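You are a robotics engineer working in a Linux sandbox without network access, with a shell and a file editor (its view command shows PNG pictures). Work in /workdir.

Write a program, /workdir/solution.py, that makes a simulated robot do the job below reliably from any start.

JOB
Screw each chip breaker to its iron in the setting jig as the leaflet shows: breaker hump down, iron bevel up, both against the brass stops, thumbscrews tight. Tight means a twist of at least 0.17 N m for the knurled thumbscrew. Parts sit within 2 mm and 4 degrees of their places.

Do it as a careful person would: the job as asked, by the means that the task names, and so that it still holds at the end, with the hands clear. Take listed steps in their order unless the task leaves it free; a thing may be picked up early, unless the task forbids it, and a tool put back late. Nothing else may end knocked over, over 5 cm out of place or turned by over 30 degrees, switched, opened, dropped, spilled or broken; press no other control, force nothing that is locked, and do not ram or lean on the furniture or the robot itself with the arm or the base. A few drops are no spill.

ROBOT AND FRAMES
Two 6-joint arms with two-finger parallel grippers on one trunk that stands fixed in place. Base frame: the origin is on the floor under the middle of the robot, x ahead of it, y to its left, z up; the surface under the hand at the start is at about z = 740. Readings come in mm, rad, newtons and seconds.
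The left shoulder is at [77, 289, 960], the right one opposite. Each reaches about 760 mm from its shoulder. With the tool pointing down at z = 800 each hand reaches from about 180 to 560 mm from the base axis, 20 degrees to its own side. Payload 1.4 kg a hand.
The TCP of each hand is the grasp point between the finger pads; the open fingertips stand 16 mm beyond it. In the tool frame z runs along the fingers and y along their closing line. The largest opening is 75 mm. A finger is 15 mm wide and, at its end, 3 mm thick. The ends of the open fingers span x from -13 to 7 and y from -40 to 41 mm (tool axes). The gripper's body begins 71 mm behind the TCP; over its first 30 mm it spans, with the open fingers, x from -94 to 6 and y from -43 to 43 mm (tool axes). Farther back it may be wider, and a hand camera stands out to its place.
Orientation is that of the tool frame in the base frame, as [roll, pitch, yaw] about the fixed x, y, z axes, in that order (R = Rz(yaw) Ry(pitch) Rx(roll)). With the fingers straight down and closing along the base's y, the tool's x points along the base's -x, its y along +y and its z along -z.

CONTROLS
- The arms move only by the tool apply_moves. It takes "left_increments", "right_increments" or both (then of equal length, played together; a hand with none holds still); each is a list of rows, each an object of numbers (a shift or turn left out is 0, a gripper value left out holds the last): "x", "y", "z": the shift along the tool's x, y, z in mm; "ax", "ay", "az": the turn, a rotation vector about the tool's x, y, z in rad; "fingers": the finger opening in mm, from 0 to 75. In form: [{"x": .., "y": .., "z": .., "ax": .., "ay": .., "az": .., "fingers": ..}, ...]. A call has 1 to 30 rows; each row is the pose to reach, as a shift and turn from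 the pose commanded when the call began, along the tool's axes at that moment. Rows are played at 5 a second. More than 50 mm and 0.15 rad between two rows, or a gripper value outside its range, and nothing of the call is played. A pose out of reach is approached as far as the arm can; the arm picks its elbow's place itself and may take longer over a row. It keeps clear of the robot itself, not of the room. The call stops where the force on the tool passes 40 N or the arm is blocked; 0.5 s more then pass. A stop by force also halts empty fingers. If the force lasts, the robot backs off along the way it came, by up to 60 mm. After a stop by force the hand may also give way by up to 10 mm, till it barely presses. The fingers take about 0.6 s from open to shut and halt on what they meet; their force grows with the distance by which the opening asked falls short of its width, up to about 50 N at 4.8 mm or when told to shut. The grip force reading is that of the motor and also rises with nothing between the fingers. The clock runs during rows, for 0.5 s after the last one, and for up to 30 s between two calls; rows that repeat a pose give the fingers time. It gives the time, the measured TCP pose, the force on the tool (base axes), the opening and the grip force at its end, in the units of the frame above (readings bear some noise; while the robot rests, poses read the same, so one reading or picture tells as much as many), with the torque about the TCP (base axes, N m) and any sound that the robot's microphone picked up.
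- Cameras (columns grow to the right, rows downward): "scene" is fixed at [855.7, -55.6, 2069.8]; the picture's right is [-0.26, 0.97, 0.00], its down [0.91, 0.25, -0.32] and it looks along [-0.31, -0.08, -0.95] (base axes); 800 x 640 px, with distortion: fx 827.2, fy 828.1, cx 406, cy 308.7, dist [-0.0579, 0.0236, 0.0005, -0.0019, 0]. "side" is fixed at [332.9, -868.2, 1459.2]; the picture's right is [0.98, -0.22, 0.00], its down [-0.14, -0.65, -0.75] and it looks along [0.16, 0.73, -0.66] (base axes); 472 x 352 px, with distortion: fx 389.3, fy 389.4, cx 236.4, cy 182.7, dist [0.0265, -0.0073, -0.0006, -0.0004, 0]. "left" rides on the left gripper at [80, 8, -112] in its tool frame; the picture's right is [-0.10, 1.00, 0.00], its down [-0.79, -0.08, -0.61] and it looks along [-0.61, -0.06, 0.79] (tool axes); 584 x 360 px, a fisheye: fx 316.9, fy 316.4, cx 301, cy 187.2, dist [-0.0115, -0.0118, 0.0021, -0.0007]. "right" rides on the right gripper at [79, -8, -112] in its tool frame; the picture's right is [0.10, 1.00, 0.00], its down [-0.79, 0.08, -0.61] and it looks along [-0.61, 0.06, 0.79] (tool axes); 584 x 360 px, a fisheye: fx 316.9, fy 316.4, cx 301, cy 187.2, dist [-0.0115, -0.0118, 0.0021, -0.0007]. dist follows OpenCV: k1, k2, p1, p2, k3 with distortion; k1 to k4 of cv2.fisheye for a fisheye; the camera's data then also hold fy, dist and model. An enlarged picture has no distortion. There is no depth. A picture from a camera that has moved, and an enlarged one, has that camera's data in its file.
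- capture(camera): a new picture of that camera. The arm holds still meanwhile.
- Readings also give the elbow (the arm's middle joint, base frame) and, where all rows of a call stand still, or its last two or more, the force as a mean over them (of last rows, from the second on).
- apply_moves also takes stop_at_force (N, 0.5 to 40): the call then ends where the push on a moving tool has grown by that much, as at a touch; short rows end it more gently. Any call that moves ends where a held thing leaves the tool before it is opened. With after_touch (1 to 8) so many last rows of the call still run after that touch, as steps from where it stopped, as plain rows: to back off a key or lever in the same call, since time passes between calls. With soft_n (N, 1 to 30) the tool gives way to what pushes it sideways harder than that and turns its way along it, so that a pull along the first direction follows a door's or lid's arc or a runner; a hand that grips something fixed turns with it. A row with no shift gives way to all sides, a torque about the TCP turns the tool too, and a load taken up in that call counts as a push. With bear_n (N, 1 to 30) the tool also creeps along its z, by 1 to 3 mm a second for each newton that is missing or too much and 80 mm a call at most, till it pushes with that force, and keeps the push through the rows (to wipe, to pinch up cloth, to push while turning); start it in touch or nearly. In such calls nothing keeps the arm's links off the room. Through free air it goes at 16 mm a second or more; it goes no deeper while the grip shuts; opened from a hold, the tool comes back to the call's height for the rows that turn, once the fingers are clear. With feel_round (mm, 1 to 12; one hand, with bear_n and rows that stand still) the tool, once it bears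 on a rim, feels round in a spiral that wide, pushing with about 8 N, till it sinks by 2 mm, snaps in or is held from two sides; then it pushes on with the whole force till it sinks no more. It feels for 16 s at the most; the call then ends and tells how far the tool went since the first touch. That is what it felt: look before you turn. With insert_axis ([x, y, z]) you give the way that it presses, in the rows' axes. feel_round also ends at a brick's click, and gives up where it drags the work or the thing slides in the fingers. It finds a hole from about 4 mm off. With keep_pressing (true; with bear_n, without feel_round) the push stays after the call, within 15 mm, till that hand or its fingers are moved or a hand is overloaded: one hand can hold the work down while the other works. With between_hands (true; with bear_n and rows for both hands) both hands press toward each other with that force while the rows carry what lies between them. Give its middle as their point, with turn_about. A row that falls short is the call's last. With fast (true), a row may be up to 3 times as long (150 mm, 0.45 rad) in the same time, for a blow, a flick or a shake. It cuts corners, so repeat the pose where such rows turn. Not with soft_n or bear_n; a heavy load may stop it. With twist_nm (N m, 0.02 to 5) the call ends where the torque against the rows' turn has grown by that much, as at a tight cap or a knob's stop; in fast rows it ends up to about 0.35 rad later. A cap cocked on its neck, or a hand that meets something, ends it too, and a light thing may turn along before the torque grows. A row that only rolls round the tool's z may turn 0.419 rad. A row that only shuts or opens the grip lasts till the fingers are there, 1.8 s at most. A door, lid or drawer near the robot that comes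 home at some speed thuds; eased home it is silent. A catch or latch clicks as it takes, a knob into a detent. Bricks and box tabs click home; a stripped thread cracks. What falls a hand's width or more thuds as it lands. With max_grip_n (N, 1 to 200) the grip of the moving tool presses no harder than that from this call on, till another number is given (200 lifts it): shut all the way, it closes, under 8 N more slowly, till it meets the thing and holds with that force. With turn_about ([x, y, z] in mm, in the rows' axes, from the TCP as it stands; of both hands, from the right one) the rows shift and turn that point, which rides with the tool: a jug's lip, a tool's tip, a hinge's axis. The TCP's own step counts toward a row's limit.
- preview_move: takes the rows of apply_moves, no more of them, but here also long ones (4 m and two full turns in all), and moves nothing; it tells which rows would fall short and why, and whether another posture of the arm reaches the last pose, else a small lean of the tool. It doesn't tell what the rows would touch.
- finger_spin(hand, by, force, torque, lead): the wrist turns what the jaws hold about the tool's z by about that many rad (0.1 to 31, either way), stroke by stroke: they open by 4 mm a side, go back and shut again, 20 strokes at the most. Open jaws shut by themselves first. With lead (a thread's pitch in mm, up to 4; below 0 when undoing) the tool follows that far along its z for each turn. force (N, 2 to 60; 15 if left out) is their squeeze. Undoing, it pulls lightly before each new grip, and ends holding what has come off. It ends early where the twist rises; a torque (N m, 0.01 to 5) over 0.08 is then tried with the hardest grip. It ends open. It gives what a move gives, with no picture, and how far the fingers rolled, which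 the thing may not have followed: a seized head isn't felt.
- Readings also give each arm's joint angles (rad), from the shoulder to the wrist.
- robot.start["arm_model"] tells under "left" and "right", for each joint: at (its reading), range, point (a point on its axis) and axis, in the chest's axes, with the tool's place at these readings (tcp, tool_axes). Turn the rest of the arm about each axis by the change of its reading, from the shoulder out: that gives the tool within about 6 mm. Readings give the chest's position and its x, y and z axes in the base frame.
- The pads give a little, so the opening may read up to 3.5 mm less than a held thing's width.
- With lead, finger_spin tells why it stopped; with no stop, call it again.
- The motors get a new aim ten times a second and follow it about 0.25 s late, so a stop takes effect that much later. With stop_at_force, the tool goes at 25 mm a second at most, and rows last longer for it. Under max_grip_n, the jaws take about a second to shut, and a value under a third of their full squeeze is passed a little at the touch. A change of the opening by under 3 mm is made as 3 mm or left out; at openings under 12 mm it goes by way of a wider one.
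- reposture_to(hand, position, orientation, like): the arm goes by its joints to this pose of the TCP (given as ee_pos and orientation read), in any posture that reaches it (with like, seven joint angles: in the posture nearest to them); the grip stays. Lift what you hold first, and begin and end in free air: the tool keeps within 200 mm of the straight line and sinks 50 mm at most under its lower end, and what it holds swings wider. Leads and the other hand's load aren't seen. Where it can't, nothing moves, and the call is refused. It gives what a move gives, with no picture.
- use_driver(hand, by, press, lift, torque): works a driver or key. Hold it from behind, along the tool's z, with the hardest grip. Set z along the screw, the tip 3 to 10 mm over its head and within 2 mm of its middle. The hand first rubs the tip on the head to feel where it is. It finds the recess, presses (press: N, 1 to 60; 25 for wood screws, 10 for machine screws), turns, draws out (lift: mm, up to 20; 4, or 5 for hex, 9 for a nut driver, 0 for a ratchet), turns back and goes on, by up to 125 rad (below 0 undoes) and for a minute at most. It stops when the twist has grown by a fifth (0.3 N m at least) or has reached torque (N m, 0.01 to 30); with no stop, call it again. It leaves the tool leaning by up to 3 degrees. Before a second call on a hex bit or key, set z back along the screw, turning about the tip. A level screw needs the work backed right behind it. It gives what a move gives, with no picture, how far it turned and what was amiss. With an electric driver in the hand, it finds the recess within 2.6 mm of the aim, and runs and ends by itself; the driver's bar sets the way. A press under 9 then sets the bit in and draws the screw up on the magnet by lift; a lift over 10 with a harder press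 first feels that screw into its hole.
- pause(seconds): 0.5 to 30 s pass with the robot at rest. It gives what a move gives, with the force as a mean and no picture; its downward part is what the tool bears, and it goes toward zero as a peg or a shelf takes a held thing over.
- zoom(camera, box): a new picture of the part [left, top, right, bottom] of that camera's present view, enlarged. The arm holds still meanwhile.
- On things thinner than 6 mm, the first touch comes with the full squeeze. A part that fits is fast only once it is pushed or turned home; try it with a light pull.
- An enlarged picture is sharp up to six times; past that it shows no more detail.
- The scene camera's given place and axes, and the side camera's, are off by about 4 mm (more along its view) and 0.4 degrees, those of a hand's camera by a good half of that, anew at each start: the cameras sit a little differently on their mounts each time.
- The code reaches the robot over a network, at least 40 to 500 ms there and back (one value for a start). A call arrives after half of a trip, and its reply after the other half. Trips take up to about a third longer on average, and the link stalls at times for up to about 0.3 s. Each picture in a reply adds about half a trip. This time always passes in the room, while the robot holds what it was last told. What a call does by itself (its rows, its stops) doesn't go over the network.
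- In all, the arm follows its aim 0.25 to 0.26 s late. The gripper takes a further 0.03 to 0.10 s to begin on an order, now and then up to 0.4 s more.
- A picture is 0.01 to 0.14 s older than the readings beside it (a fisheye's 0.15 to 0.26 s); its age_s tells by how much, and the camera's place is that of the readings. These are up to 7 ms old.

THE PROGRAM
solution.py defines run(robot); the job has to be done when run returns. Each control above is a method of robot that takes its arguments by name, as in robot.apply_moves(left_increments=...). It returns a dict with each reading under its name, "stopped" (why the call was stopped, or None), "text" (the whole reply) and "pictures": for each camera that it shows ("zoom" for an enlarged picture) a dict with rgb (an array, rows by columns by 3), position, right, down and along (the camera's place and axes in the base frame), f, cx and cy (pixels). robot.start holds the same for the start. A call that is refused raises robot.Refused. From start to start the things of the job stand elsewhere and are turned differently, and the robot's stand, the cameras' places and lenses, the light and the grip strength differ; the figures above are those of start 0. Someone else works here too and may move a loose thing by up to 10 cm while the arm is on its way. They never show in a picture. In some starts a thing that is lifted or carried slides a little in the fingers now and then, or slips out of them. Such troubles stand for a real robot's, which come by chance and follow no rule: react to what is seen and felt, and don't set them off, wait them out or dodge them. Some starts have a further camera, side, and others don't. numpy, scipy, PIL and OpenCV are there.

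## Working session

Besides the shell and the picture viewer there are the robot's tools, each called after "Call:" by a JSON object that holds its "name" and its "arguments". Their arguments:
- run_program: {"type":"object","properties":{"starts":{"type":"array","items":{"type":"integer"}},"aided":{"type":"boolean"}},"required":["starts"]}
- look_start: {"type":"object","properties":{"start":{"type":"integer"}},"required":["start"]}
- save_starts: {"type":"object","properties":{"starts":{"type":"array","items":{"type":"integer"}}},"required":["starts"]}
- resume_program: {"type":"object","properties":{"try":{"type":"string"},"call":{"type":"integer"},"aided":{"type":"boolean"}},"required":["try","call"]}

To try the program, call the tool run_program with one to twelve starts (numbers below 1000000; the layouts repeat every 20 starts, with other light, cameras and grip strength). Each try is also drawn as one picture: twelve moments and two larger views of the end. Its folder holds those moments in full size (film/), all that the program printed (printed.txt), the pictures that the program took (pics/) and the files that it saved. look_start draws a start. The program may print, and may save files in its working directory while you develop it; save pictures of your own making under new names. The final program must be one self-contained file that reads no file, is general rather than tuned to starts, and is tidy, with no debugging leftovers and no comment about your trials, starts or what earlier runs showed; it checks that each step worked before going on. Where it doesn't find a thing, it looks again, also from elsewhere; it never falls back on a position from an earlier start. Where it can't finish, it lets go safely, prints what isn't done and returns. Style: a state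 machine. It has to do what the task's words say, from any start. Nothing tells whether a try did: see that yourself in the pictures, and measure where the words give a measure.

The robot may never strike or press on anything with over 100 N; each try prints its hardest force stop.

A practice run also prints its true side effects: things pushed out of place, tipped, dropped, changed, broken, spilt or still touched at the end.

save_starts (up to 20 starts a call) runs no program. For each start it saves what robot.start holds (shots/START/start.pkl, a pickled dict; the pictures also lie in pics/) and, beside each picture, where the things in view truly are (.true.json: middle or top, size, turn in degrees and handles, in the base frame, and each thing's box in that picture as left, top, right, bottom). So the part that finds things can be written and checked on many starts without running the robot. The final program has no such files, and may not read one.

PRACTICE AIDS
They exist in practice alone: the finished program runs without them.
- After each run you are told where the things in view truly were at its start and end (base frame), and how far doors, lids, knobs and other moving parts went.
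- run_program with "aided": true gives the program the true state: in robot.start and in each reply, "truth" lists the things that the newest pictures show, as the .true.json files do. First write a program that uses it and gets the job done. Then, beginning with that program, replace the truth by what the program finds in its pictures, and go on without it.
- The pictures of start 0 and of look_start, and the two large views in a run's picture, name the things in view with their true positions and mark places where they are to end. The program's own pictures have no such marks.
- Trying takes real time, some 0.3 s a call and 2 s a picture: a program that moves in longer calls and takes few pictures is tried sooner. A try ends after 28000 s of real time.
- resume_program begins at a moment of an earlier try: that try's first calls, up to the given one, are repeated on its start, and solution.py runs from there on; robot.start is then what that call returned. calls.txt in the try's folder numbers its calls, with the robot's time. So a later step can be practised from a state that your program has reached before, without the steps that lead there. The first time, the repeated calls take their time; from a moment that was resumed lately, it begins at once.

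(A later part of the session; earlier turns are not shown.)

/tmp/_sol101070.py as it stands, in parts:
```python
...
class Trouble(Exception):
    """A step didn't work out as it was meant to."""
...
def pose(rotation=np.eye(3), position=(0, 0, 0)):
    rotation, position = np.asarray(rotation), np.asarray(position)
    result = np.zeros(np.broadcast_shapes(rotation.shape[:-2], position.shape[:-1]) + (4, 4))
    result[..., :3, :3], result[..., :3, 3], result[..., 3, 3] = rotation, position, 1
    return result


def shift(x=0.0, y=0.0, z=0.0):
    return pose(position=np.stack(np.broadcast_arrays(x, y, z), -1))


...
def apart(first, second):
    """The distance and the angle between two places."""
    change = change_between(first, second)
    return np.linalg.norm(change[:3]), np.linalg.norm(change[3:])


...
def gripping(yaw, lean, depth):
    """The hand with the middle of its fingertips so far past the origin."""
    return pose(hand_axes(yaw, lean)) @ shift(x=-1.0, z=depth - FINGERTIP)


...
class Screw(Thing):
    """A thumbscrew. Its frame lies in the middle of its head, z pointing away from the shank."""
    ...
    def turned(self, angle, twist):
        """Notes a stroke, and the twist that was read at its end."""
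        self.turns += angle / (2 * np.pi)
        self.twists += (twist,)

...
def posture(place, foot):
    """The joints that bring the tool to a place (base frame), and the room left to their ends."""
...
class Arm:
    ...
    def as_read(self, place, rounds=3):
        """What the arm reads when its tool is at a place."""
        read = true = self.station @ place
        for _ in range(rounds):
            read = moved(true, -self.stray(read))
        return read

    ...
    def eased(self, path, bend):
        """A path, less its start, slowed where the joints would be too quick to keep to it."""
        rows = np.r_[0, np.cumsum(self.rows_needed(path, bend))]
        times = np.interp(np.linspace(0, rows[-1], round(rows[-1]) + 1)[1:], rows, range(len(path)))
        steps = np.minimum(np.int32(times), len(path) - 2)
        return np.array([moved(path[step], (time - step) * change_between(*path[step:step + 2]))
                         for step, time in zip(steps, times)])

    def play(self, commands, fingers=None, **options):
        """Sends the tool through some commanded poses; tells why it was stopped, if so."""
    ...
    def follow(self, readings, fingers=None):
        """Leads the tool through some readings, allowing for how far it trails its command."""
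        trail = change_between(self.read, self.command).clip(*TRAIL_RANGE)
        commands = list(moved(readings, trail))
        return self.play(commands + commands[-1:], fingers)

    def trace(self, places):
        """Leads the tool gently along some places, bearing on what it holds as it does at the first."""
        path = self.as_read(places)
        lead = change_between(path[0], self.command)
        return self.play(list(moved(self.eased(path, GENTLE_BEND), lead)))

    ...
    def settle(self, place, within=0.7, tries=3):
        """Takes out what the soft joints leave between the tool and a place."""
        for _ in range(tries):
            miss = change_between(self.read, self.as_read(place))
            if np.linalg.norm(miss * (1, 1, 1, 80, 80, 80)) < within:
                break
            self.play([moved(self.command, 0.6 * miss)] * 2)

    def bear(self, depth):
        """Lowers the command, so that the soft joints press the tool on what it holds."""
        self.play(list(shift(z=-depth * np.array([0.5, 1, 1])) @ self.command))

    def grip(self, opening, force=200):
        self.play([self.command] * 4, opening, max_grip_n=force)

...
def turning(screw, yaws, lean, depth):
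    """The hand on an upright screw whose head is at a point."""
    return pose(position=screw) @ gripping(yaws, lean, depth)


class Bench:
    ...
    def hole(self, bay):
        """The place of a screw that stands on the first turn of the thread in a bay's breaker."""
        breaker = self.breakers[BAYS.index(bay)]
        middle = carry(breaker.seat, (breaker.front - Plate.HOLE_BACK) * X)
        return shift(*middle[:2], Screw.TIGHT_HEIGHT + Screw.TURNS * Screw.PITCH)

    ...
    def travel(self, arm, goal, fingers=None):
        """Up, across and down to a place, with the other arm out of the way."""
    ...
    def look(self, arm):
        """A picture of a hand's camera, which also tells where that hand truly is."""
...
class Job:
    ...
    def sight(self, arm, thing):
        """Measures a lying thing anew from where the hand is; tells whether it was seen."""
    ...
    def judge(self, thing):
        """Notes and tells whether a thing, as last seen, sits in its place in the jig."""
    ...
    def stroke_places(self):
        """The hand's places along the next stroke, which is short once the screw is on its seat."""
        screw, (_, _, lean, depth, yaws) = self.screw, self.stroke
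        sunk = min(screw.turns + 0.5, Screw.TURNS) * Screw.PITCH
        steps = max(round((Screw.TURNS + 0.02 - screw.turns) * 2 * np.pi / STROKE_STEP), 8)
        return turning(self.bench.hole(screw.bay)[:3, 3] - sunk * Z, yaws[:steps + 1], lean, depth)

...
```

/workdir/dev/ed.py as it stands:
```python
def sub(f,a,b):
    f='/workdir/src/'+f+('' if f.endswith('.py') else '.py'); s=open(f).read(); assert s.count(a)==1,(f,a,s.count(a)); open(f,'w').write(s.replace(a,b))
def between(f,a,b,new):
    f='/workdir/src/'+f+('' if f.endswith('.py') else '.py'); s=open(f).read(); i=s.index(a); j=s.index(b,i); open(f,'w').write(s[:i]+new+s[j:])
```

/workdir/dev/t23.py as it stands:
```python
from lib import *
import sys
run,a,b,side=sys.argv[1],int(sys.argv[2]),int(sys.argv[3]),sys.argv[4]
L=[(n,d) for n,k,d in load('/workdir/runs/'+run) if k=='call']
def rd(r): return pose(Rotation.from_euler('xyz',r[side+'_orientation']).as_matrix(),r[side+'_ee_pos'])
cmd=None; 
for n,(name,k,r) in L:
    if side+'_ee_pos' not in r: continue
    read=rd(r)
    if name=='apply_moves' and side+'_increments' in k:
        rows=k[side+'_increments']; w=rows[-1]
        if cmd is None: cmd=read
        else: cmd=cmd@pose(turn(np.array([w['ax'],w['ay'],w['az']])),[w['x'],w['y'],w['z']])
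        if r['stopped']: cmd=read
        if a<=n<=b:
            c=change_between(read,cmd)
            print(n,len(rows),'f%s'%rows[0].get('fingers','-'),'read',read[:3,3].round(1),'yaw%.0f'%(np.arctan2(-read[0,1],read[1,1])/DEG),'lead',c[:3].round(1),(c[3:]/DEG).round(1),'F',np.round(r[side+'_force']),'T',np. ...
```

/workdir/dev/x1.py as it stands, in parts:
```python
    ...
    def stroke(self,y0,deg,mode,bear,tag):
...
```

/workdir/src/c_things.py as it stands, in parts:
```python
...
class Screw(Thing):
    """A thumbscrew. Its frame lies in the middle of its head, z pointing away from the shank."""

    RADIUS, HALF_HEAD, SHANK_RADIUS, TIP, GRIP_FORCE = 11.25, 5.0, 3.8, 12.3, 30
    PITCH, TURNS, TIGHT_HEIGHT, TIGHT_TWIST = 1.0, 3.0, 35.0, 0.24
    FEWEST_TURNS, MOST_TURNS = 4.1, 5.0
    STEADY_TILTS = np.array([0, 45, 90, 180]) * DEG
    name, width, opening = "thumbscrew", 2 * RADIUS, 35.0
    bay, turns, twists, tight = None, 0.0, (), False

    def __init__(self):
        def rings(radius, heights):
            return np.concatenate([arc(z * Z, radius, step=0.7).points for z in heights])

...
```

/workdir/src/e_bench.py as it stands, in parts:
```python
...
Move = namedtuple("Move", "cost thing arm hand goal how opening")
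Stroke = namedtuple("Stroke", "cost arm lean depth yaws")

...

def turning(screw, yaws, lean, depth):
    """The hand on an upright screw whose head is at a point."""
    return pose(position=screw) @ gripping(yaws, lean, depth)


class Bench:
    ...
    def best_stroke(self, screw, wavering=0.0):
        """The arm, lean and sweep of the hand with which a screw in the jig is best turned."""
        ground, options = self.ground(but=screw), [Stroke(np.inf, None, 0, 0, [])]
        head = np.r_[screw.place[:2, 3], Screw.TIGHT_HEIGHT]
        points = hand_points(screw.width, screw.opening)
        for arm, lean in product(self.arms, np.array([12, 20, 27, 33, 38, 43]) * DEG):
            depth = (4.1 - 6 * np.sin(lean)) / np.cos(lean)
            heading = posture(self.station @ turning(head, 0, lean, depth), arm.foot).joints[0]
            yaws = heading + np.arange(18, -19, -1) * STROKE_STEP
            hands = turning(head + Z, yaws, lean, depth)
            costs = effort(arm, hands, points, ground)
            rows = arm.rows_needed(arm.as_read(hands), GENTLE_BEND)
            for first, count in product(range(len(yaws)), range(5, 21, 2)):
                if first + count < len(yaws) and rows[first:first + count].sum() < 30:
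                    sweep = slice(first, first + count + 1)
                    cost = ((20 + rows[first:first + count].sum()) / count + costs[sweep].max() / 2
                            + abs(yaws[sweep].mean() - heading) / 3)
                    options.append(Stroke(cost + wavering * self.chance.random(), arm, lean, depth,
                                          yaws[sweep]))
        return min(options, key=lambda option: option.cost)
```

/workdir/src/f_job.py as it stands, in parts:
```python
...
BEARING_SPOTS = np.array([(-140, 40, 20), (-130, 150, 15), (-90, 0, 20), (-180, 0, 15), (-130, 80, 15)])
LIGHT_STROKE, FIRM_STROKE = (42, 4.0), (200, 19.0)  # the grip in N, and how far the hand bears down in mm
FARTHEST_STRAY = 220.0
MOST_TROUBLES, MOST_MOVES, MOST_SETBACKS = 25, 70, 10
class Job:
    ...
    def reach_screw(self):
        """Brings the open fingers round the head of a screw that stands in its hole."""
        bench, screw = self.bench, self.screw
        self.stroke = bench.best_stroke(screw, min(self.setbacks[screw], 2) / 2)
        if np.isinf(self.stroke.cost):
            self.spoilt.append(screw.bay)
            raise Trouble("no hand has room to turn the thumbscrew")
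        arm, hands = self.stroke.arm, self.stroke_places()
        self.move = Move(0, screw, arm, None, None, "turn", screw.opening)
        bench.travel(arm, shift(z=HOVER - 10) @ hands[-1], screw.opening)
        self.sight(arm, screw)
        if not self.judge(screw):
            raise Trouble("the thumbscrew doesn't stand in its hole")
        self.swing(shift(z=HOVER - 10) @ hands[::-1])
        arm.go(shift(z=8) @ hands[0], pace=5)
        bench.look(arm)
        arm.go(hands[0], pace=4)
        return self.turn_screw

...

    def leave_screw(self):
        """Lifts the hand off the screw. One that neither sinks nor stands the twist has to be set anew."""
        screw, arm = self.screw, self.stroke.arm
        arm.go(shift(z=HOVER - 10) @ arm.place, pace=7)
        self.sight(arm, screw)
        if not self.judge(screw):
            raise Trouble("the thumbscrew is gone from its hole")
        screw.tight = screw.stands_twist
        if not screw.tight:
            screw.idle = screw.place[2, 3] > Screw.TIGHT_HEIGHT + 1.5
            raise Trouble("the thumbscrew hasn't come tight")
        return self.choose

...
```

```bash
cd /workdir/dev; cat > e1.py <<'E'
from ed import *
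sub('c_things','FEWEST_TURNS, MOST_TURNS = 4.1, 5.0','FEWEST_TURNS, MOST_TURNS = 3.95, 4.8')
sub('f_job','''LIGHT_STROKE, FIRM_STROKE = (42, 4.0), (200, 19.0)  # the grip in N, and how far the hand bears down in mm
''','''LIGHT_GRIP, LIGHT_BEARING, FIRM_BEARING, FIRM_SWEEP = 42.0, 4.0, 15.0, 48 * DEG
''')
between('f_job','''        arm, hands = self.stroke.arm, self.stroke_places()
        self.move = Move(0''','''    def leave_screw''','''        arm, hands = self.stroke.arm, self.round_screw(*self.next_yaws())
        self.move = Move(0, screw, arm, None, None, "turn", screw.opening)
        bench.travel(arm, shift(z=HOVER - 10) @ hands[-1], screw.opening)
        self.sight(arm, screw)
        if not self.judge(screw):
            raise Trouble("the thumbscrew doesn't stand in its hole")
        self.swing(shift(z=HOVER - 10) @ hands[::-1])
        arm.go(shift(z=8) @ hands[0], pace=5)
        bench.look(arm)
        arm.go(hands[0], pace=4)
        return self.turn_screw

    def next_yaws(self):
        """Where the next stroke starts and ends. It is short once the screw is on its seat."""
        sweep = min(max((Screw.TURNS - self.screw.turns) * 2 * np.pi, FIRM_SWEEP), self.stroke.sweep)
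        return self.stroke.yaw + sweep / 2, self.stroke.yaw - sweep / 2

    def round_screw(self, start, end):
        """The hand's places on the screw's head from one yaw to another."""
        sunk = min(self.screw.turns + 0.5, Screw.TURNS) * Screw.PITCH
        yaws = np.linspace(start, end, round(abs(end - start) / STROKE_STEP) + 1)
        return turning(self.bench.hole(self.screw.bay)[:3, 3] - sunk * Z, yaws, self.stroke.lean)

    def swing(self, hands):
        """Leads the open hand round the screw."""
        arm = self.stroke.arm
        if arm.follow(arm.eased(np.r_[[arm.read], arm.as_read(hands)], 1.5 * GENTLE_BEND)):
            raise Trouble("the hand has met something beside the thumbscrew")

    def turn_screw(self):
        """One stroke. Up to the seat it is light; from there on the fingertips hold the iron down and
        the grip is full. On a tight screw the pads slip, which limits the twist.
        """
        screw, arm, (start, end) = self.screw, self.stroke.arm, self.next_yaws()
        hands, firm = self.round_screw(start, end), screw.turns > Screw.TURNS - 0.1
        if len(screw.twists) % 4 == 3:
            self.bench.look(arm)
        arm.settle(hands[0], within=1.2, tries=2)
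        easy = arm.command
        if firm:
            arm.bear(FIRM_BEARING)
            arm.grip(0)
        else:
            arm.grip(0, LIGHT_GRIP)
            arm.bear(LIGHT_BEARING)
        if not -5 < arm.opening - screw.width < 3:
            raise Trouble("the thumbscrew isn't between the fingers")
        before, relief = arm.read, shift(z=easy[2, 3] - arm.command[2, 3])
        if arm.trace(hands):
            raise Trouble("the hand has met something while it turned the thumbscrew")
        screw.turned(apart(before, arm.read)[1], arm.torque[2])
        arm.play([arm.command] + [relief @ arm.command] * 3, screw.opening)
        if screw.stands_twist or screw.turns > Screw.MOST_TURNS:
            return self.leave_screw
        back = self.round_screw(end, self.next_yaws()[0])
        self.swing(np.r_[shift(z=2) @ back, back[-1:]])
        return self.turn_screw

''')
sub('e_bench','Stroke = namedtuple("Stroke", "cost arm lean depth yaws")','Stroke = namedtuple("Stroke", "cost arm lean yaw sweep")')
sub('e_bench','''def turning(screw, yaws, lean, depth):
    """The hand on an upright screw whose head is at a point."""
    return pose(position=screw) @ gripping(yaws, lean, depth)
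''','''def turning(head, yaws, lean):
    """The hand on an upright screw's head at a point, its fingertips just above the head's underside."""
    return pose(position=head) @ gripping(yaws, lean, (4.1 - 6 * np.sin(lean)) / np.cos(lean))
''')
sub('e_bench','Stroke(np.inf, None, 0, 0, [])','Stroke(np.inf, None, 0, 0, 0)')
sub('e_bench','''            depth = (4.1 - 6 * np.sin(lean)) / np.cos(lean)
            heading = posture(self.station @ turning(head, 0, lean, depth), arm.foot).joints[0]
''','''            heading = posture(self.station @ turning(head, 0, lean), arm.foot).joints[0]
''')
sub('e_bench','hands = turning(head + Z, yaws, lean, depth)','hands = turning(head + Z, yaws, lean)')
sub('e_bench','''                    options.append(Stroke(cost + wavering * self.chance.random(), arm, lean, depth,
                                          yaws[sweep]))
''','''                    options.append(Stroke(cost + wavering * self.chance.random(), arm, lean,
                                          yaws[sweep].mean(), count * STROKE_STEP))
''')
sub('f_job','''        easy = arm.command
        if firm:''','''        if firm:''')
sub('f_job','''        before, relief = arm.read, shift(z=easy[2, 3] - arm.command[2, 3])
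''','''        before, relief = arm.read, shift(z=FIRM_BEARING if firm else LIGHT_BEARING)
''')
E
python3 e1.py; python3 mock.py 4 0.01 | tail -1; ./sm m_start4 | cut -c200-; W=150 ./lg 037_start120 280 312
```

```text
troubles 1 moves 16 seated 6 tight 3 t 1367
left the tool] 285:search 292:nIr 320:Sr 346:T 473:Sr 499:T 649:Sr 675:T END troubles 1 moves 16 tight 3 real 39 cpu 39 t=1367 learnfail 0
[280 488]   sighting narrow I near (-22.3 -269.5 19.0 y89.6 t0.2@-95) r0.98 true(-25 -270 17 y90 t0 top19)
[280 488] APPROACH narrow I r c6.4 (-21 -270 37 yaw-0 lean20 cant0) -> (-67.3 -269.5 19.0 y89.6 t0.2@-95) drag
[283 499]   sighting narrow I near (-25.9 -269.6 19.0 y90.2 t0.0@142) r0.77 true(-25 -270 17 y90 t0 top19)
[283 499] APPROACH narrow I r c6.2 (-26 -263 26 yaw-90 lean28 cant0) -> (-75.0 -235.0 19.0 y90.0 t0.0@0) grasp
[286 510]   sighting narrow I near (-26.0 -269.9 18.9 y89.8 t0.1@-65) r0.97 true(-25 -270 17 y90 t0 top19)
[286 510] GRASP narrow I r c6.2 (-26 -263 25 yaw-90 lean28 cant-0) -> (-75.0 -235.0 19.0 y90.0 t0.0@0) grasp
[289 513]   sighting narrow I near (-23.2 -269.7 19.1 y89.6 t0.2@-93) r0.91 true(-25 -270 17 y90 t0 top19)
[296 522]   grip 14.4
[296 522] TROUBLE grasp the narrow iron isn't in the fingers: they are 14.4 mm apart
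[296 522] PRINT grasp: the narrow iron isn't in the fingers: they are 14.4 mm apart
[296 522] RECOVER
[297 523] STOPPED stopped in row 1 (right hand): the force on the tool passed its limit at 40 N (the reading
[298 526] SEARCH
[301 532]   sighting narrow I near (-6.5 -272.1 19.7 y89.4 t0.6@-158) r1.00 true(-6 -273 17 y89 t0 top19)
[301 532] APPROACH narrow I r c6.9 (-8 -272 38 yaw-0 lean28 cant0) -> (-51.5 -272.1 19.7 y89.4 t0.6@-158) drag
[304 543]   sighting narrow I near (-7.2 -272.6 19.0 y89.7 t0.0@59) r0.79 true(-6 -273 17 y89 t0 top19)
[304 543] DRAG narrow I r c6.9 (-8 -273 37 yaw0 lean27 cant-0) -> (-51.5 -272.1 19.7 y89.4 t0.6@-158) drag
[307 546]   sighting narrow I near (-7.1 -272.7 19.0 y89.8 t0.0@38) r0.80 true(-6 -273 17 y89 t0 top19)
```

```bash
cd /workdir/dev; W=170 ./lg 037_start120 283 297 XXX; python3 t23.py 037_start120 286 298 right 2>&1 | cut -c1-170; python3 - <<'E'
import cv2,numpy as np,glob
fs=[f'/workdir/runs/037_start120/im/{n:03d}.png' for n in (286,289)]
cv2.imwrite('/workdir/v/s.png',np.hstack([cv2.imread(f) for f in fs]))
E
```

```text
[283 499]   learn r ok 144 0.82 [-0.2  2.4  0. ] [-0.3 -0.1  0.2] (-22 -267 65 yaw0 lean20 cant-0)
[283 499]   sighting narrow I near (-25.9 -269.6 19.0 y90.2 t0.0@142) r0.77 true(-25 -270 17 y90 t0 top19)
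[283 499] APPROACH narrow I r c6.2 (-26 -263 26 yaw-90 lean28 cant0) -> (-75.0 -235.0 19.0 y90.0 t0.0@0) grasp
[286 510]   learn r ok 270 0.99 [-6.  -2.1 -0.8] [-0.4 -0.2 -0.3] (-30 -265 57 yaw-90 lean28 cant1)
[286 510]   sighting narrow I near (-26.0 -269.9 18.9 y89.8 t0.1@-65) r0.97 true(-25 -270 17 y90 t0 top19)
[286 510] GRASP narrow I r c6.2 (-26 -263 25 yaw-90 lean28 cant-0) -> (-75.0 -235.0 19.0 y90.0 t0.0@0) grasp
[289 513]   learn r ok 222 0.81 [-0.8  0.8  1.3] [ 0.6 -0.  -0.1] (-27 -262 40 yaw-91 lean28 cant0)
[289 513]   sighting narrow I near (-23.2 -269.7 19.1 y89.6 t0.2@-93) r0.91 true(-25 -270 17 y90 t0 top19)
[296 522]   grip 14.4
[296 522] TROUBLE grasp the narrow iron isn't in the fingers: they are 14.4 mm apart
[296 522] PRINT grasp: the narrow iron isn't in the fingers: they are 14.4 mm apart
[296 522] RECOVER
[297 523] STOPPED stopped in row 1 (right hand): the force on the tool passed its limit at 40 N (the reading
287 4 f- read [ 606.2 -394.9  785. ] yaw-88 lead [-1.2  0.4 -1.5] [ 0.   0.6 -0.1] F [-7.  0. -1.] T [-0.03 -0.03  0.01] 
290 2 f- read [ 607.3 -395.1  784.7] yaw-88 lead [-0.1  0.  -1.1] [-0.2  0.5 -0. ] F [-8. -0.  0.] T [-0.02 -0.04  0.  ] 
291 2 f- read [ 611.2 -395.3  788.3] yaw-88 lead [-3.4  0.2 -4.7] [0.  1.2 0. ] F [-6.  1.  0.] T [-0.01 -0.02  0.07] 
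292 2 f- read [ 607.2 -394.9  783.6] yaw-88 lead [-1.  -0.1 -2.2] [0.  0.5 0. ] F [-10.   1.   1.] T [-0.02 -0.02 -0.02] 
293 6 f- read [ 606.1 -397.3  780.2] yaw-88 lead [  1.3   1.9 -11.7] [ 0.8 -0.3  0.2] F [ 2.  1. 14.] T [ 0.07 -0.15  0.11] 
294 2 f- read [ 602.7 -397.   778.3] yaw-87 lead [  6.1   2.8 -15.6] [ 1.4 -1.3 -0.2] F [ 0.  3. 20.] T [ 0.12 -0.19  0.13] 
295 2 f- read [ 602.1 -396.8  776.9] yaw-87 lead [ 10.1   3.6 -18.8] [ 2.  -2.1 -0.4] F [-7.  3. 23.] T [ 0.09 -0.34  0.11] 
296 4 f0.0 read [ 612.5 -398.7  771.6] yaw-88 lead [ -0.3   5.5 -13.5] [2.4 0.6 0.4] F [ 4.  2. 15.] T [ 0.07  0.12 -0.04] 
297 4 f36.0 read [ 616.9 -398.3  772.1] yaw-88 lead [0. 0. 0.] [0. 0. 0.] F [-6.  1.  4.] T [0.07 0.07 0.04] S
298 8 f- read [ 607.5 -396.5  813.9] yaw-88 lead [ 4.9 -0.4  7. ] [-0.2 -1.6  0.1] F [ 3.  0. -1.] T [-0.02  0.04 -0.03] 
```

View /workdir/v/s.png

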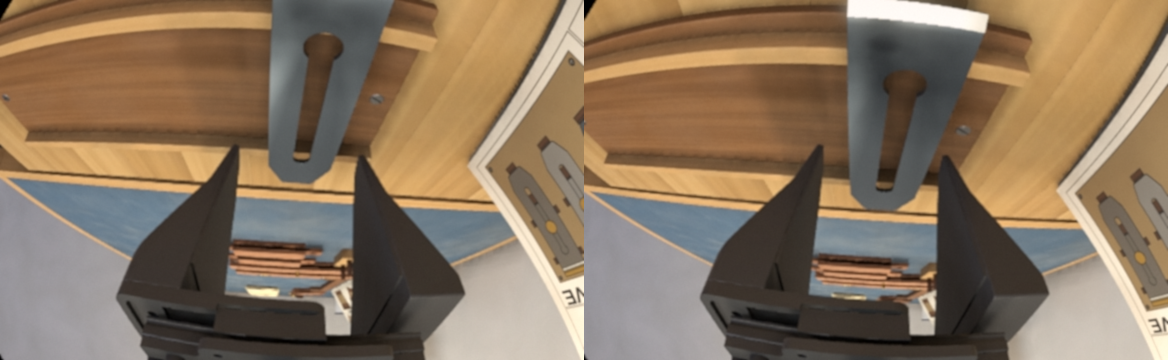

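```bash
cd /workdir/dev; W=175 ./lg 037_start121 392 456 "learn . ok\|CHOOSE$\|PRINT"; python3 t23.py 037_start121 400 411 right 2>&1 | cut -c1-170
```

```text
[393 612]   sighting screw near (-302.3 95.9 11.3 y-40.7 t47.0@-35) r0.14 true(-228 40 8 y78 t44 top24)
[394 612]   sighting screw near (-301.3 187.6 5.4 y-178.2 t178.8@133) r0.78 true(-300 189 9 y256 t180 top17)
[394 612] APPROACH screw l c8.7 (-307 195 17 yaw-48 lean44 cant-0) -> (-190.0 160.0 12.1 y90.0 t105.0@-90) grasp
[402 634]   sighting screw near (-301.3 189.6 5.0 y-164.1 t178.6@-48) r0.78 true(-300 189 9 y256 t180 top17)
[402 634] GRASP screw l c8.7 (-308 197 16 yaw-48 lean46 cant0) -> (-190.0 160.0 12.1 y90.0 t105.0@-90) grasp
[406 638]   sighting screw near (-301.3 189.0 4.9 y-164.9 t177.5@-53) r0.73 true(-300 189 9 y256 t180 top17)
[410 644] STOPPED stopped in row 8 (left hand): the force on the tool passed its limit at 45 N (the readings
[410 644] TROUBLE grasp the left arm didn't get there: stopped in row 8 (left hand): the force on the tool passed its limit at 45 N (the readings are from after the stop); the
[410 644] RECOVER
[412 649] APPROACH screw r c1.0 (-235 38 24 yaw-13 lean20 cant10) -> (-75.4 0.0 38.0 y0.0 t0.0@0) grasp
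[418 662]   sighting screw near (-231.7 39.9 11.7 y165.3 t44.1@164) r0.85 true(-228 40 8 y78 t44 top24)
[418 662] GRASP screw r c1.4 (-236 40 26 yaw-22 lean21 cant6) -> (-75.4 0.0 38.0 y0.0 t0.0@0) grasp
[422 665]   sighting screw near (-232.0 39.6 11.7 y152.4 t43.5@153) r0.89 true(-228 40 8 y78 t44 top24)
[429 675]   grip 22.0
[433 678]   measure screw (-237.4 37.9 32.0 y153.8 t43.7@152) r0.79 d [-0.4  0.6 -0.9] [-0.1 -0.9  0.1] true(-235 37 29 y61 t42 top44)
[433 678] CARRY
[439 686]   measure screw (-76.2 2.6 58.9 y90.1 t0.6@149) r0.85 d [-0.1 -0.4 -0.7] [-0.5 -0.6  0.2] true(-76 3 57 y353 t5 top66)
[446 693]   measure screw (-75.0 -1.8 44.3 y89.9 t0.4@113) r0.86 d [-0.  -0.  -0.5] [-0.4 -0.3 -0.1] true(-75 -1 42 y353 t4 top52)
[446 693] SET_DOWN
[455 704]   sighting screw near (-75.4 -0.8 37.3 y-0.2 t1.7@18) r0.85 true(-76 0 34 y353 t0 top43)
[455 704] REACH_SCREW
```

```bash
cd /workdir/dev; python3 t23.py 037_start121 402 411 left 2>&1 | cut -c1-170;  W=175 ./lg 037_start121 776 975 "learn . ok\|CHOOSE$\|PRINT\|measure\|stroke"; grep -n "DECK\|def deck_room" -A0 ../src/a_geometry.py; sed -n '/^def hand_body/,$p' ../src/a_geometry.py
```

```text
403 5 f- read [320.  117.3 765.6] yaw-50 lead [ 0.5  0.9 -0.6] [ 0.1 -0.1  0.3] F [ 0. -1.  2.] T [ 0.03 -0.01  0.  ] 
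407 2 f- read [320.5 117.2 765.4] yaw-50 lead [ 0.6  0.9 -0.6] [0.2 0.2 0.3] F [-1. -1.  2.] T [ 0.01 -0.01  0.01] 
408 2 f- read [320.5 117.3 765.3] yaw-50 lead [ 0.9  0.7 -0.7] [-0.1  0.1  0.4] F [-0. -0.  2.] T [0.02 0.02 0.02] 
409 2 f- read [320.5 117.3 765.3] yaw-50 lead [ 1.1  0.5 -0.8] [-0.3  0.2  0.5] F [-0.  0.  2.] T [0.05 0.01 0.  ] 
410 8 f- read [321.3 115.7 752. ] yaw-49 lead [0. 0. 0.] [0. 0. 0.] F [-2.  1.  3.] T [-0.02  0.   -0.01] S
411 4 f47.4 read [321.2 115.7 752. ] yaw-49 lead [ 0.1 -0.   0. ] [ 0.  -0.1 -0. ] F [-1.  0.  0.] T [-0.02 -0.06  0.  ] 
[779 1319]   sighting screw near (-75.8 80.1 35.5 y-0.5 t0.7@129) r0.81 true(-75 80 31 y336 t0 top40)
[779 1319] APPROACH screw r c9.0 (-297 183 17 yaw-55 lean-28 cant0) -> (-190.0 -170.0 12.1 y-90.0 t105.0@90) grasp
[784 1329]   sighting screw near (-300.2 188.7 5.4 y169.5 t177.4@154) r0.90 true(-300 189 9 y256 t180 top17)
[784 1329] APPROACH screw l c9.4 (-307 195 17 yaw-40 lean42 cant-1) -> (-190.0 160.0 12.1 y90.0 t105.0@-90) grasp
[791 1347]   sighting screw near (-302.0 189.7 5.2 y176.6 t178.9@-32) r0.77 true(-300 189 9 y256 t180 top17)
[791 1347] GRASP screw l c9.4 (-309 196 16 yaw-40 lean46 cant0) -> (-190.0 160.0 12.1 y90.0 t105.0@-90) grasp
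[795 1351]   sighting screw near (-301.9 189.6 5.0 y169.6 t177.3@-41) r0.72 true(-300 189 9 y256 t180 top17)
[800 1358] STOPPED stopped in row 1 (left hand): the force on the tool passed its limit at 41 N (the readings
[800 1358]   grip 30.2
[800 1358] TROUBLE grasp the thumbscrew isn't in the fingers: they are 30.2 mm apart
[800 1358] RECOVER
[802 1363] SEARCH
[806 1370]   sighting screw near (-300.1 188.0 5.1 y179.3 t179.1@-47) r0.82 true(-300 189 9 y256 t180 top17)
[806 1370] APPROACH screw l c10.2 (-303 181 17 yaw-111 lean-30 cant1) -> (-270.0 -130.0 12.1 y90.0 t105.0@-90) grasp
[811 1382]   sighting screw near (-300.1 188.9 12.1 y5.6 t1.5@-142) r0.89 true(-300 189 9 y256 t180 top17)
[811 1382] APPROACH screw r c0.3 (-298 187 23 yaw146 lean22 cant-1) -> (-75.4 -88.0 38.0 y0.0 t0.0@0) grasp
[818 1401]   sighting screw near (-300.6 188.0 5.7 y172.7 t178.8@160) r0.79 true(-300 189 9 y256 t180 top17)
[818 1401] APPROACH screw l c9.5 (-307 195 17 yaw-47 lean44 cant-1) -> (-190.0 160.0 12.1 y90.0 t105.0@-90) grasp
[826 1422]   sighting screw near (-301.7 190.1 5.2 y169.4 t179.1@-62) r0.78 true(-300 189 9 y256 t180 top17)
[826 1422] GRASP screw l c9.5 (-308 197 16 yaw-47 lean46 cant-0) -> (-190.0 160.0 12.1 y90.0 t105.0@-90) grasp
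[830 1426]   sighting screw near (-302.0 189.8 5.2 y162.3 t178.1@-59) r0.74 true(-300 189 9 y256 t180 top17)
[835 1434]   grip 21.5
[839 1437] CARRY
[852 1454] SET_DOWN
[861 1465]   sighting screw near (-177.7 170.8 11.5 y20.5 t94.9@-152) r0.38 true(-178 182 8 y267 t43 top24)
[862 1465]   sighting screw near (-176.5 181.3 11.4 y-33.4 t44.5@-13) r0.80 true(-178 182 8 y267 t43 top24)
[862 1465] APPROACH screw l c6.9 (-176 178 20 yaw-90 lean-10 cant0) -> (-270.0 -130.0 11.4 y-33.4 t44.5@-13) pinch
[869 1480]   sighting screw near (-175.4 180.9 11.6 y-41.8 t42.2@-15) r0.86 true(-178 182 8 y267 t43 top24)
[869 1480] PINCH screw l c6.9 (-176 177 20 yaw-91 lean-11 cant3) -> (-270.0 -130.0 11.4 y-33.4 t44.5@-13) pinch
[873 1483]   sighting screw near (-175.4 180.9 11.6 y-24.2 t43.1@-15) r0.85 true(-178 182 8 y267 t43 top24)
[880 1493]   grip 20.9
[887 1505] SEARCH
[891 1513]   sighting screw near (-191.8 155.4 11.5 y-14.6 t42.7@-11) r0.83 true(-194 157 8 y272 t43 top24)
[891 1513] APPROACH screw r c3.5 (-191 153 22 yaw2 lean4 cant11) -> (-75.4 -88.0 38.0 y0.0 t0.0@0) grasp
[896 1524]   sighting screw near (-192.4 156.5 11.7 y-21.0 t43.2@-9) r0.72 true(-194 157 8 y272 t43 top24)
[896 1524] GRASP screw r c3.5 (-192 154 23 yaw3 lean3 cant11) -> (-75.4 -88.0 38.0 y0.0 t0.0@0) grasp
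[900 1527]   sighting screw near (-192.5 156.4 11.6 y-22.6 t43.0@-9) r0.70 true(-194 157 8 y272 t43 top24)
[905 1535]   grip 21.8
[909 1538] CARRY
[927 1557] SET_DOWN
[936 1567]   sighting screw near (-279.1 128.2 11.4 y-33.2 t43.8@12) r0.69 true(-281 127 8 y246 t44 top25)
[936 1567] APPROACH screw r c1.0 (-277 128 22 yaw15 lean-6 cant3) -> (-75.4 -88.0 38.0 y0.0 t0.0@0) grasp
[940 1571]   sighting screw near (-278.9 127.9 11.7 y-23.9 t44.1@13) r0.75 true(-281 127 8 y246 t44 top25)
[940 1571] GRASP screw r c1.0 (-277 128 22 yaw15 lean-7 cant2) -> (-75.4 -88.0 38.0 y0.0 t0.0@0) grasp
[944 1575]   sighting screw near (-279.0 128.1 11.5 y-25.5 t43.5@13) r0.74 true(-281 127 8 y246 t44 top25)
[951 1584]   grip 21.5
[955 1587] CARRY
[968 1602] TROUBLE carry the thumbscrew sits too badly in the fingers
[968 1602] RECOVER
[971 1608] SEARCH
[975 1614]   sighting screw near (-74.7 -88.4 38.7 y6.8 t1.5@-161) r0.81 true(-75 -88 34 y234 t0 top43)
[975 1614] REACH_SCREW
291:DECK = Body([box(-400, 161, -430, 430, 0, 860)])
--
294:def deck_room(places):
--
296:    return DECK.room(carry(places, OPEN_HAND)).min(-1) - 6
def hand_body(opening):
    """A generous shell of the gripper, in tool axes: what it may hide from its camera."""
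    prisms = [box(-110, 10, -60, 60, -140, -66), box(-110, 12, -110, 110, -140, -71)]
    inner = opening / 2 - 3
    for side in (1, -1):
        outline = ((0, 20), (9, 20), (18, -10), (45, -60), (45, -80), (0, -80))
        prisms.append(prism([(side * (inner + y), z) for y, z in outline], 0, -18, 11))
        prisms.append(prism([(11, 20), (-10, 20), (-55, -35), (-100, -55), (-100, -80), (11, -80)],
                            1, side * inner, side * (inner + 12)))
    return Body(prisms)
```

```bash
cd /workdir/dev; sed -n '255,316p' ../src/a_geometry.py; python3 t23.py 037_start121 795 801 left 2>&1 | cut -c1-170; python3 t23.py 037_start121 830 836 left 2>&1 | cut -c1-170; grep "^\[\(406\|795\|830\) " ../runs/037_start121/log.txt | grep learn
```

```text
            prisms.append(box(-249.9, 19.2, y - 3.75, y + 3.75, 6.5, RAIL_TOP - 0.1, DARK))
            prisms.append(box(-249.9, 19.2, y - 3.75, y + 3.75, RAIL_TOP - 0.1, RAIL_TOP, RAIL))
    return Body(prisms)


def station_relief():
    heights = np.zeros(Relief.SIZE, np.float32)
    heights[:, NEIGHBOURS_Y - Relief.CORNER[1]:] = NEIGHBOURS_TOP
    for each in sorted(STATION.prisms, key=lambda each: each.corners[:, 2].max()):
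        outline = np.int32(np.round(each.corners[:, :2] - Relief.CORNER))[:, ::-1].copy()
        cv2.fillConvexPoly(heights, cv2.convexHull(outline), each.corners[:, 2].max())
    for row, column in np.round(HOLDER_HOLES[:, :2] - Relief.CORNER).astype(int).tolist():
        cv2.circle(heights, (column, row), 4, HOLDER_HOLES[0, 2], -1)
    return Relief(heights)


STATION = station_body()
STATION_RELIEF = station_relief()
STATION_EDGES = STATION.edge_points(2.5)
LEAFLET = Body([prism([(25, 0), (260, 0), (260, 270), (120, 270)], 1, -340, 260)])


# ----------------------------------------------------------------------------------- hand

FINGERTIP = 16.0
FINGER_OUTLINE = np.array([(7, 22, -58), (7, 16, -40), (7, 8, -20), (7, 4.5, 0), (7, 3, 16),
                           (-5, 3, 16), (-20, 4.5, 0), (-38, 8, -20), (-60, 16, -42),
                           (-103, 22, -57)])
INNER_EDGE = np.array([(-49.9, 2.2, -34.2), (-7.7, -0.2, 13.4), (5.3, 0.4, 18.0)])
OUTER_EDGE = np.array([(6.4, 3.2, 14.0), (6.5, 7.6, -10.8), (6.3, 23.7, -49.1), (3.9, 25.3, -65.6)])
HAND_CORNERS = np.array([*product((6, -48, -100), (-55, 0, 55), (-60, -90)),
                         *product((78, 104), (-20, 20), (-112, -138)),
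                         *product((-90, 0), (-45, 45), (-150, -200)), (30, 0, -120), (55, 0, -120)])
LINE_OF_SIGHT = np.outer((0.4, 0.55, 0.7, 0.85), (79, 0, -112))
OPEN_HAND = np.array([*HAND_CORNERS, *LINE_OF_SIGHT, *product((7,), (-35, 35), (16, -10, -35)),
                      (-35, -35, -20), (-35, 35, -20)])
DECK = Body([box(-400, 161, -430, 430, 0, 860)])


def deck_room(places):
    """How far the hand and its camera's line of sight stay off the robot's own deck (base frame)."""
    return DECK.room(carry(places, OPEN_HAND)).min(-1) - 6


def hand_points(narrow, wide):
    """Points on the gripper and its camera, in tool axes, for all openings between two."""
    outline = np.concatenate([np.linspace(a, b, 4, endpoint=False)
                              for a, b in zip(FINGER_OUTLINE[:-1], FINGER_OUTLINE[1:])])
    layers = [outline * (1, 0, 1) + narrow / 2 * Y, outline + wide / 2 * Y]
    finger = np.concatenate(layers + [sum(layers) / 2])
    return np.concatenate([finger, finger * (1, -1, 1), HAND_CORNERS])


def finger_edges(opening):
    """The outlines of the dark fingers as the hand's camera sees them, in tool axes."""
    parts = []
    for side, (line, outward) in product((1, -1), ((INNER_EDGE, -Y), (OUTER_EDGE, Y))):
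        corners = (line + opening / 2 * Y) * (1, side, 1)
        for start, end in zip(corners[:-1], corners[1:]):
            points = spaced(start, end, 1.5, 1.5)
            parts.append(Edges(points, unit(end - start) + 0 * points, side * outward + 0 * points))
    return joined(parts)
796 2 f- read [318.1 116.6 765.6] yaw-42 lead [ 1.1 -1.2  0.8] [-0.6 -0.4 -0.1] F [ 0.  0. -1.] T [ 0.01  0.01 -0.04] 
797 2 f- read [318.8 116.5 764.4] yaw-42 lead [ 0.8 -1.5  1.5] [-0.6 -0.5 -0.1] F [-0.  0.  2.] T [ 0.04 -0.01  0.02] 
798 2 f- read [318.9 116.1 764.9] yaw-42 lead [ 0.6 -1.4  1.2] [-0.3 -0.3 -0.1] F [-0. -0.  0.] T [0.03 0.02 0.02] 
799 8 f- read [319.  115.3 750.5] yaw-42 lead [ 0.2 -0.6 -1.8] [ 0.2  0.3 -0.1] F [-18.  12.  30.] T [ 0.2  -0.04  0.14] 
800 4 f0.0 read [319.1 115.3 751.4] yaw-42 lead [0. 0. 0.] [0. 0. 0.] F [-4.  2.  5.] T [ 0.06 -0.04  0.05] S
801 4 f42.2 read [319.5 115.4 751.7] yaw-42 lead [-0.4 -0.1 -0.3] [-0.  -0.  -0.1] F [ 0. -1. -0.] T [ 0.02  0.   -0.04] 
831 2 f- read [321.1 117.1 765.5] yaw-49 lead [-0.8 -0.3  1. ] [-0.3 -0.2 -0.2] F [ 0. -1.  2.] T [0.01 0.02 0.  ] 
832 2 f- read [320.  117.9 764.9] yaw-49 lead [-0.3 -0.8  1.6] [-0.4 -0.3  0. ] F [ 0.  0. -1.] T [0.02 0.05 0.04] 
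833 2 f- read [320.9 117.7 764.9] yaw-49 lead [-1.2 -0.7  1.9] [-0.  -0.1  0.1] F [-1. -1.  2.] T [0.04 0.   0.02] 
834 7 f- read [318.7 118.1 751.3] yaw-48 lead [-0.  -1.2 -1.2] [ 0.3  0.2 -0.1] F [-11.   7.  16.] T [ 0.21 -0.29  0.21] 
835 4 f0.0 read [322.3 116.3 751.4] yaw-48 lead [-3.6  0.6 -1.3] [ 0.2  0.8 -0. ] F [-0.  1.  2.] T [ 0.02  0.03 -0.03] 
836 8 f- read [316.5 118.1 773.8] yaw-49 lead [-0.   0.2  1.5] [-0.3  0.  -0.2] F [ 2. -2. -3.] T [-0.01 -0.05 -0.04] 
```

```bash
cd /workdir/dev; W=175 ./lg 037_start132 466 660 "learn . ok\|CHOOSE$\|PRINT\|stroke\|CARRY\|APPROACH" | grep -v "near.*true.*XX" | awk '!/sighting/ || prev !~ /GRASP|sighting/ {print} {prev=$0}'; W=175 ./lg 037_start127 664 682 "learn . ok\|CHOOSE$\|PRINT\|stroke"
```

```text
[470 753]   sighting screw near (-295.3 172.4 12.6 y-2.1 t0.5@-155) r0.82 true(-295 172 9 y122 t0 top17)
[470 753] GRASP screw r c0.0 (-294 172 24 yaw9 lean0 cant0) -> (-75.4 -88.0 38.0 y0.0 t0.0@0) grasp
[481 765]   grip 21.5
[485 768]   measure screw (-295.1 173.5 36.8 y-2.1 t0.7@178) r0.89 d [0.3 0.4 0.2] [-0.2 -0.2 -0.1] true(-295 173 33 y121 t0 top42)
[491 776]   measure screw (-75.2 -87.9 60.8 y-90.1 t0.9@159) r0.76 d [-0.  -0.1 -0.2] [ 0.2 -1.  -0. ] true(-75 -88 57 y33 t0 top66)
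[491 776]   measure screw (-75.2 -86.2 62.6 y-92.9 t21.8@101) r0.82 d [-0.1  1.6  1.5] [-20.8  -4.7  -1.8] true(-75 -88 57 y33 t0 top66)
[495 779]   measure screw (-76.3 -88.0 57.7 y-100.6 t0.9@-169) r0.84 d [-0.4 -0.1  0.3] [-0.2 -1.1 -0.3] true(-76 -87 52 y23 t22 top66)
[502 786]   measure screw (-74.6 -89.0 45.1 y-99.6 t0.7@144) r0.82 d [-0.1  0.   0. ] [-0.4 -0.4  0.4] true(-74 -88 40 y24 t22 top53)
[502 786] SET_DOWN
[511 795]   sighting screw near (-74.4 -90.3 39.7 y-70.2 t29.8@-81) r0.83 true(-75 -89 35 y22 t29 top50)
[511 795] CHECK_JIG
[515 802]   measure narrow I (-79.4 80.2 29.5 y-0.0 t0.0@-67) r0.87 d [0.  0.2 0. ] [ 0.  0. -0.] true(-79 80 28 y360 t0 top29)
[515 802]   measure medium I (-85.4 0.1 29.5 y-0.5 t0.1@-24) r0.92 d [-0.5  0.1 -0. ] [ 0.   0.1 -0.5] true(-85 0 28 y359 t0 top29)
[515 802]   measure wide I (-89.3 -87.7 29.5 y0.0 t0.1@-23) r0.81 d [0.1 0.3 0. ] [0.  0.1 0. ] true(-89 -88 28 y0 t0 top29)
[520 811]   sighting screw near (-270.6 -57.1 20.0 y5.2 t0.7@-102) r0.88 true(-270 -57 16 y90 t0 top25)
[520 811] GRASP screw r c0.7 (-267 -62 32 yaw125 lean31 cant-1) -> (-75.4 80.0 38.0 y0.0 t0.0@0) grasp
[531 823]   grip 21.8
[535 826]   measure screw (-271.6 -57.6 41.7 y16.7 t1.5@-12) r0.84 d [-0.7  0.6 -0.1] [-0.1  0.6  0.3] true(-271 -58 38 y90 t1 top47)
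[541 833]   measure screw (-75.7 79.6 59.5 y-40.4 t0.5@-48) r0.82 d [ 0.   0.4 -0.1] [ 0.4  0.2 -0.2] true(-76 78 56 y33 t1 top65)
[548 839]   measure screw (-75.3 81.1 44.8 y-40.0 t0.7@-135) r0.80 d [ 0.   0.2 -0.1] [ 0.5 -0.5 -0.1] true(-75 79 42 y33 t1 top51)
[548 839] SET_DOWN
[557 849]   sighting screw near (-77.4 79.3 38.6 y61.3 t32.7@76) r0.63 true(-76 82 35 y31 t23 top49)
[557 849] CHECK_JIG
[561 857]   measure narrow I (-79.4 80.2 29.5 y-0.0 t0.0@-58) r0.90 d [0.  0.2 0. ] [ 0.  0. -0.] true(-79 80 28 y360 t0 top29)
[561 857]   measure medium I (-85.4 0.1 29.5 y-0.5 t0.1@-25) r0.91 d [-0.5  0.1 -0. ] [ 0.   0.1 -0.5] true(-85 0 28 y359 t0 top29)
[561 857]   measure wide I (-89.3 -87.7 29.5 y0.0 t0.1@-24) r0.81 d [0.1 0.3 0. ] [0.  0.1 0. ] true(-89 -88 28 y0 t0 top29)
[566 869]   sighting screw near (-75.7 83.5 39.2 y87.3 t16.1@68) r0.90 true(-76 82 35 y31 t23 top49)
[573 886] GRASP screw r c1.8 (-78 79 50 yaw70 lean24 cant-4) -> (-75.4 80.0 38.0 y0.0 t0.0@0) grasp
[584 898]   grip 21.8
[588 902]   measure screw (-78.1 82.2 64.6 y102.1 t20.4@79) r0.61 d [-0.3 -0.6 -0.2] [-1.5  0.3  0.1] true(-78 82 61 y30 t24 top75)
[588 902]   measure screw (-74.8 90.7 58.0 y102.8 t28.4@76) r0.72 d [ 3.   7.9 -6.8] [-9.1  2.9 -0.9] true(-78 82 61 y30 t24 top75)
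[594 909]   measure screw (-268.8 119.8 33.9 y128.9 t45.7@89) r0.74 d [ 0.  -0.2  0.2] [-0.6  0.5 -0.6] true(-268 112 39 y44 t41 top56)
[594 909]   measure screw (-268.9 118.9 35.0 y129.8 t45.6@89) r0.73 d [-0.  -1.1  1.4] [-0.5  0.7  0.2] true(-268 112 39 y44 t41 top56)
[601 915]   measure screw (-270.5 120.8 17.4 y130.1 t45.1@90) r0.72 d [ 0.2  0.1 -0.2] [-0.2  0.2  0.5] true(-270 112 23 y45 t40 top40)
[601 915]   measure screw (-270.7 121.0 17.1 y128.9 t44.7@90) r0.71 d [-0.   0.3 -0.6] [ 0.2 -0.4 -0.2] true(-270 112 23 y45 t40 top40)
[601 915] SET_DOWN
[610 925]   sighting screw near (-274.0 112.9 11.6 y112.4 t43.0@121) r0.68 true(-272 111 8 y41 t44 top24)
[614 929] GRASP screw r c0.5 (-276 117 22 yaw124 lean-14 cant3) -> (-75.4 80.0 38.0 y0.0 t0.0@0) grasp
[624 940]   grip 21.5
[628 943]   measure screw (-274.5 113.6 34.3 y108.6 t44.2@119) r0.78 d [ 0.1 -0.9 -0.4] [-0.1  0.4 -0.2] true(-273 111 32 y41 t44 top48)
[628 943]   measure screw (-275.0 113.7 33.1 y108.9 t43.6@120) r0.77 d [-0.4 -0.9 -1.7] [0.6 0.4 0.3] true(-273 111 32 y41 t44 top48)
[634 951]   measure screw (-77.3 79.9 60.4 y50.5 t1.2@-134) r0.80 d [-0.1 -0.1  0.1] [ 0.8 -0.7  0.2] true(-77 79 57 y343 t0 top66)
[639 955]   measure screw (-75.2 80.0 45.6 y50.0 t1.6@-61) r0.77 d [-0.3  0.1  0.1] [ 1.1  0.8 -0.1] true(-75 79 42 y343 t1 top51)
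[639 955]   measure screw (-74.9 80.6 45.2 y49.4 t0.3@-127) r0.76 d [ 0.1  0.7 -0.3] [-0.1 -0.2 -0.8] true(-75 79 42 y343 t1 top51)
[639 955] SET_DOWN
[648 965]   sighting screw near (-76.7 83.8 39.0 y126.3 t22.8@116) r0.71 true(-75 84 35 y343 t23 top49)
[648 965] CHECK_JIG
[652 973]   measure narrow I (-79.4 80.2 29.5 y-0.0 t0.0@-66) r0.92 d [0.  0.2 0. ] [ 0.  0. -0.] true(-79 80 28 y360 t0 top29)
[652 973]   measure medium I (-85.4 0.1 29.5 y-0.5 t0.1@-25) r0.92 d [-0.5  0.1 -0. ] [ 0.   0.1 -0.5] true(-85 0 28 y359 t0 top29)
[652 973]   measure wide I (-89.3 -87.7 29.5 y-0.0 t0.1@-23) r0.81 d [0.1 0.3 0. ] [ 0.   0.1 -0. ] true(-89 -88 28 y0 t0 top29)
[656 979]   sighting screw near (-74.1 -90.5 39.2 y-65.8 t29.7@-79) r0.78 true(-75 -89 35 y22 t29 top50)
[656 979] GRASP screw r c0.1 (-73 -94 50 yaw-81 lean-15 cant-1) -> (-75.4 -88.0 38.0 y0.0 t0.0@0) grasp
[667 1261]   sighting screw near (-245.2 111.1 11.5 y-88.2 t89.8@-177) r0.84 true(-241 111 11 y274 t90 top25)
[674 1273]   grip 21.6
[675 1275] STOPPED stopped in row 7 (left hand): the held thing left the tool; the commanded pose is now the 
[675 1275] TROUBLE grasp the left arm didn't get there: stopped in row 7 (left hand): the held thing left the tool; the commanded pose is now the measured one
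[675 1275] RECOVER
[677 1279] SEARCH
[681 1286]   sighting screw near (-238.9 113.0 11.6 y-177.1 t43.8@162) r0.79 true(-236 113 8 y264 t43 top24)
[681 1286] APPROACH screw l c0.7 (-242 114 22 yaw-21 lean21 cant3) -> (-75.4 0.0 38.0 y0.0 t0.0@0) grasp
```

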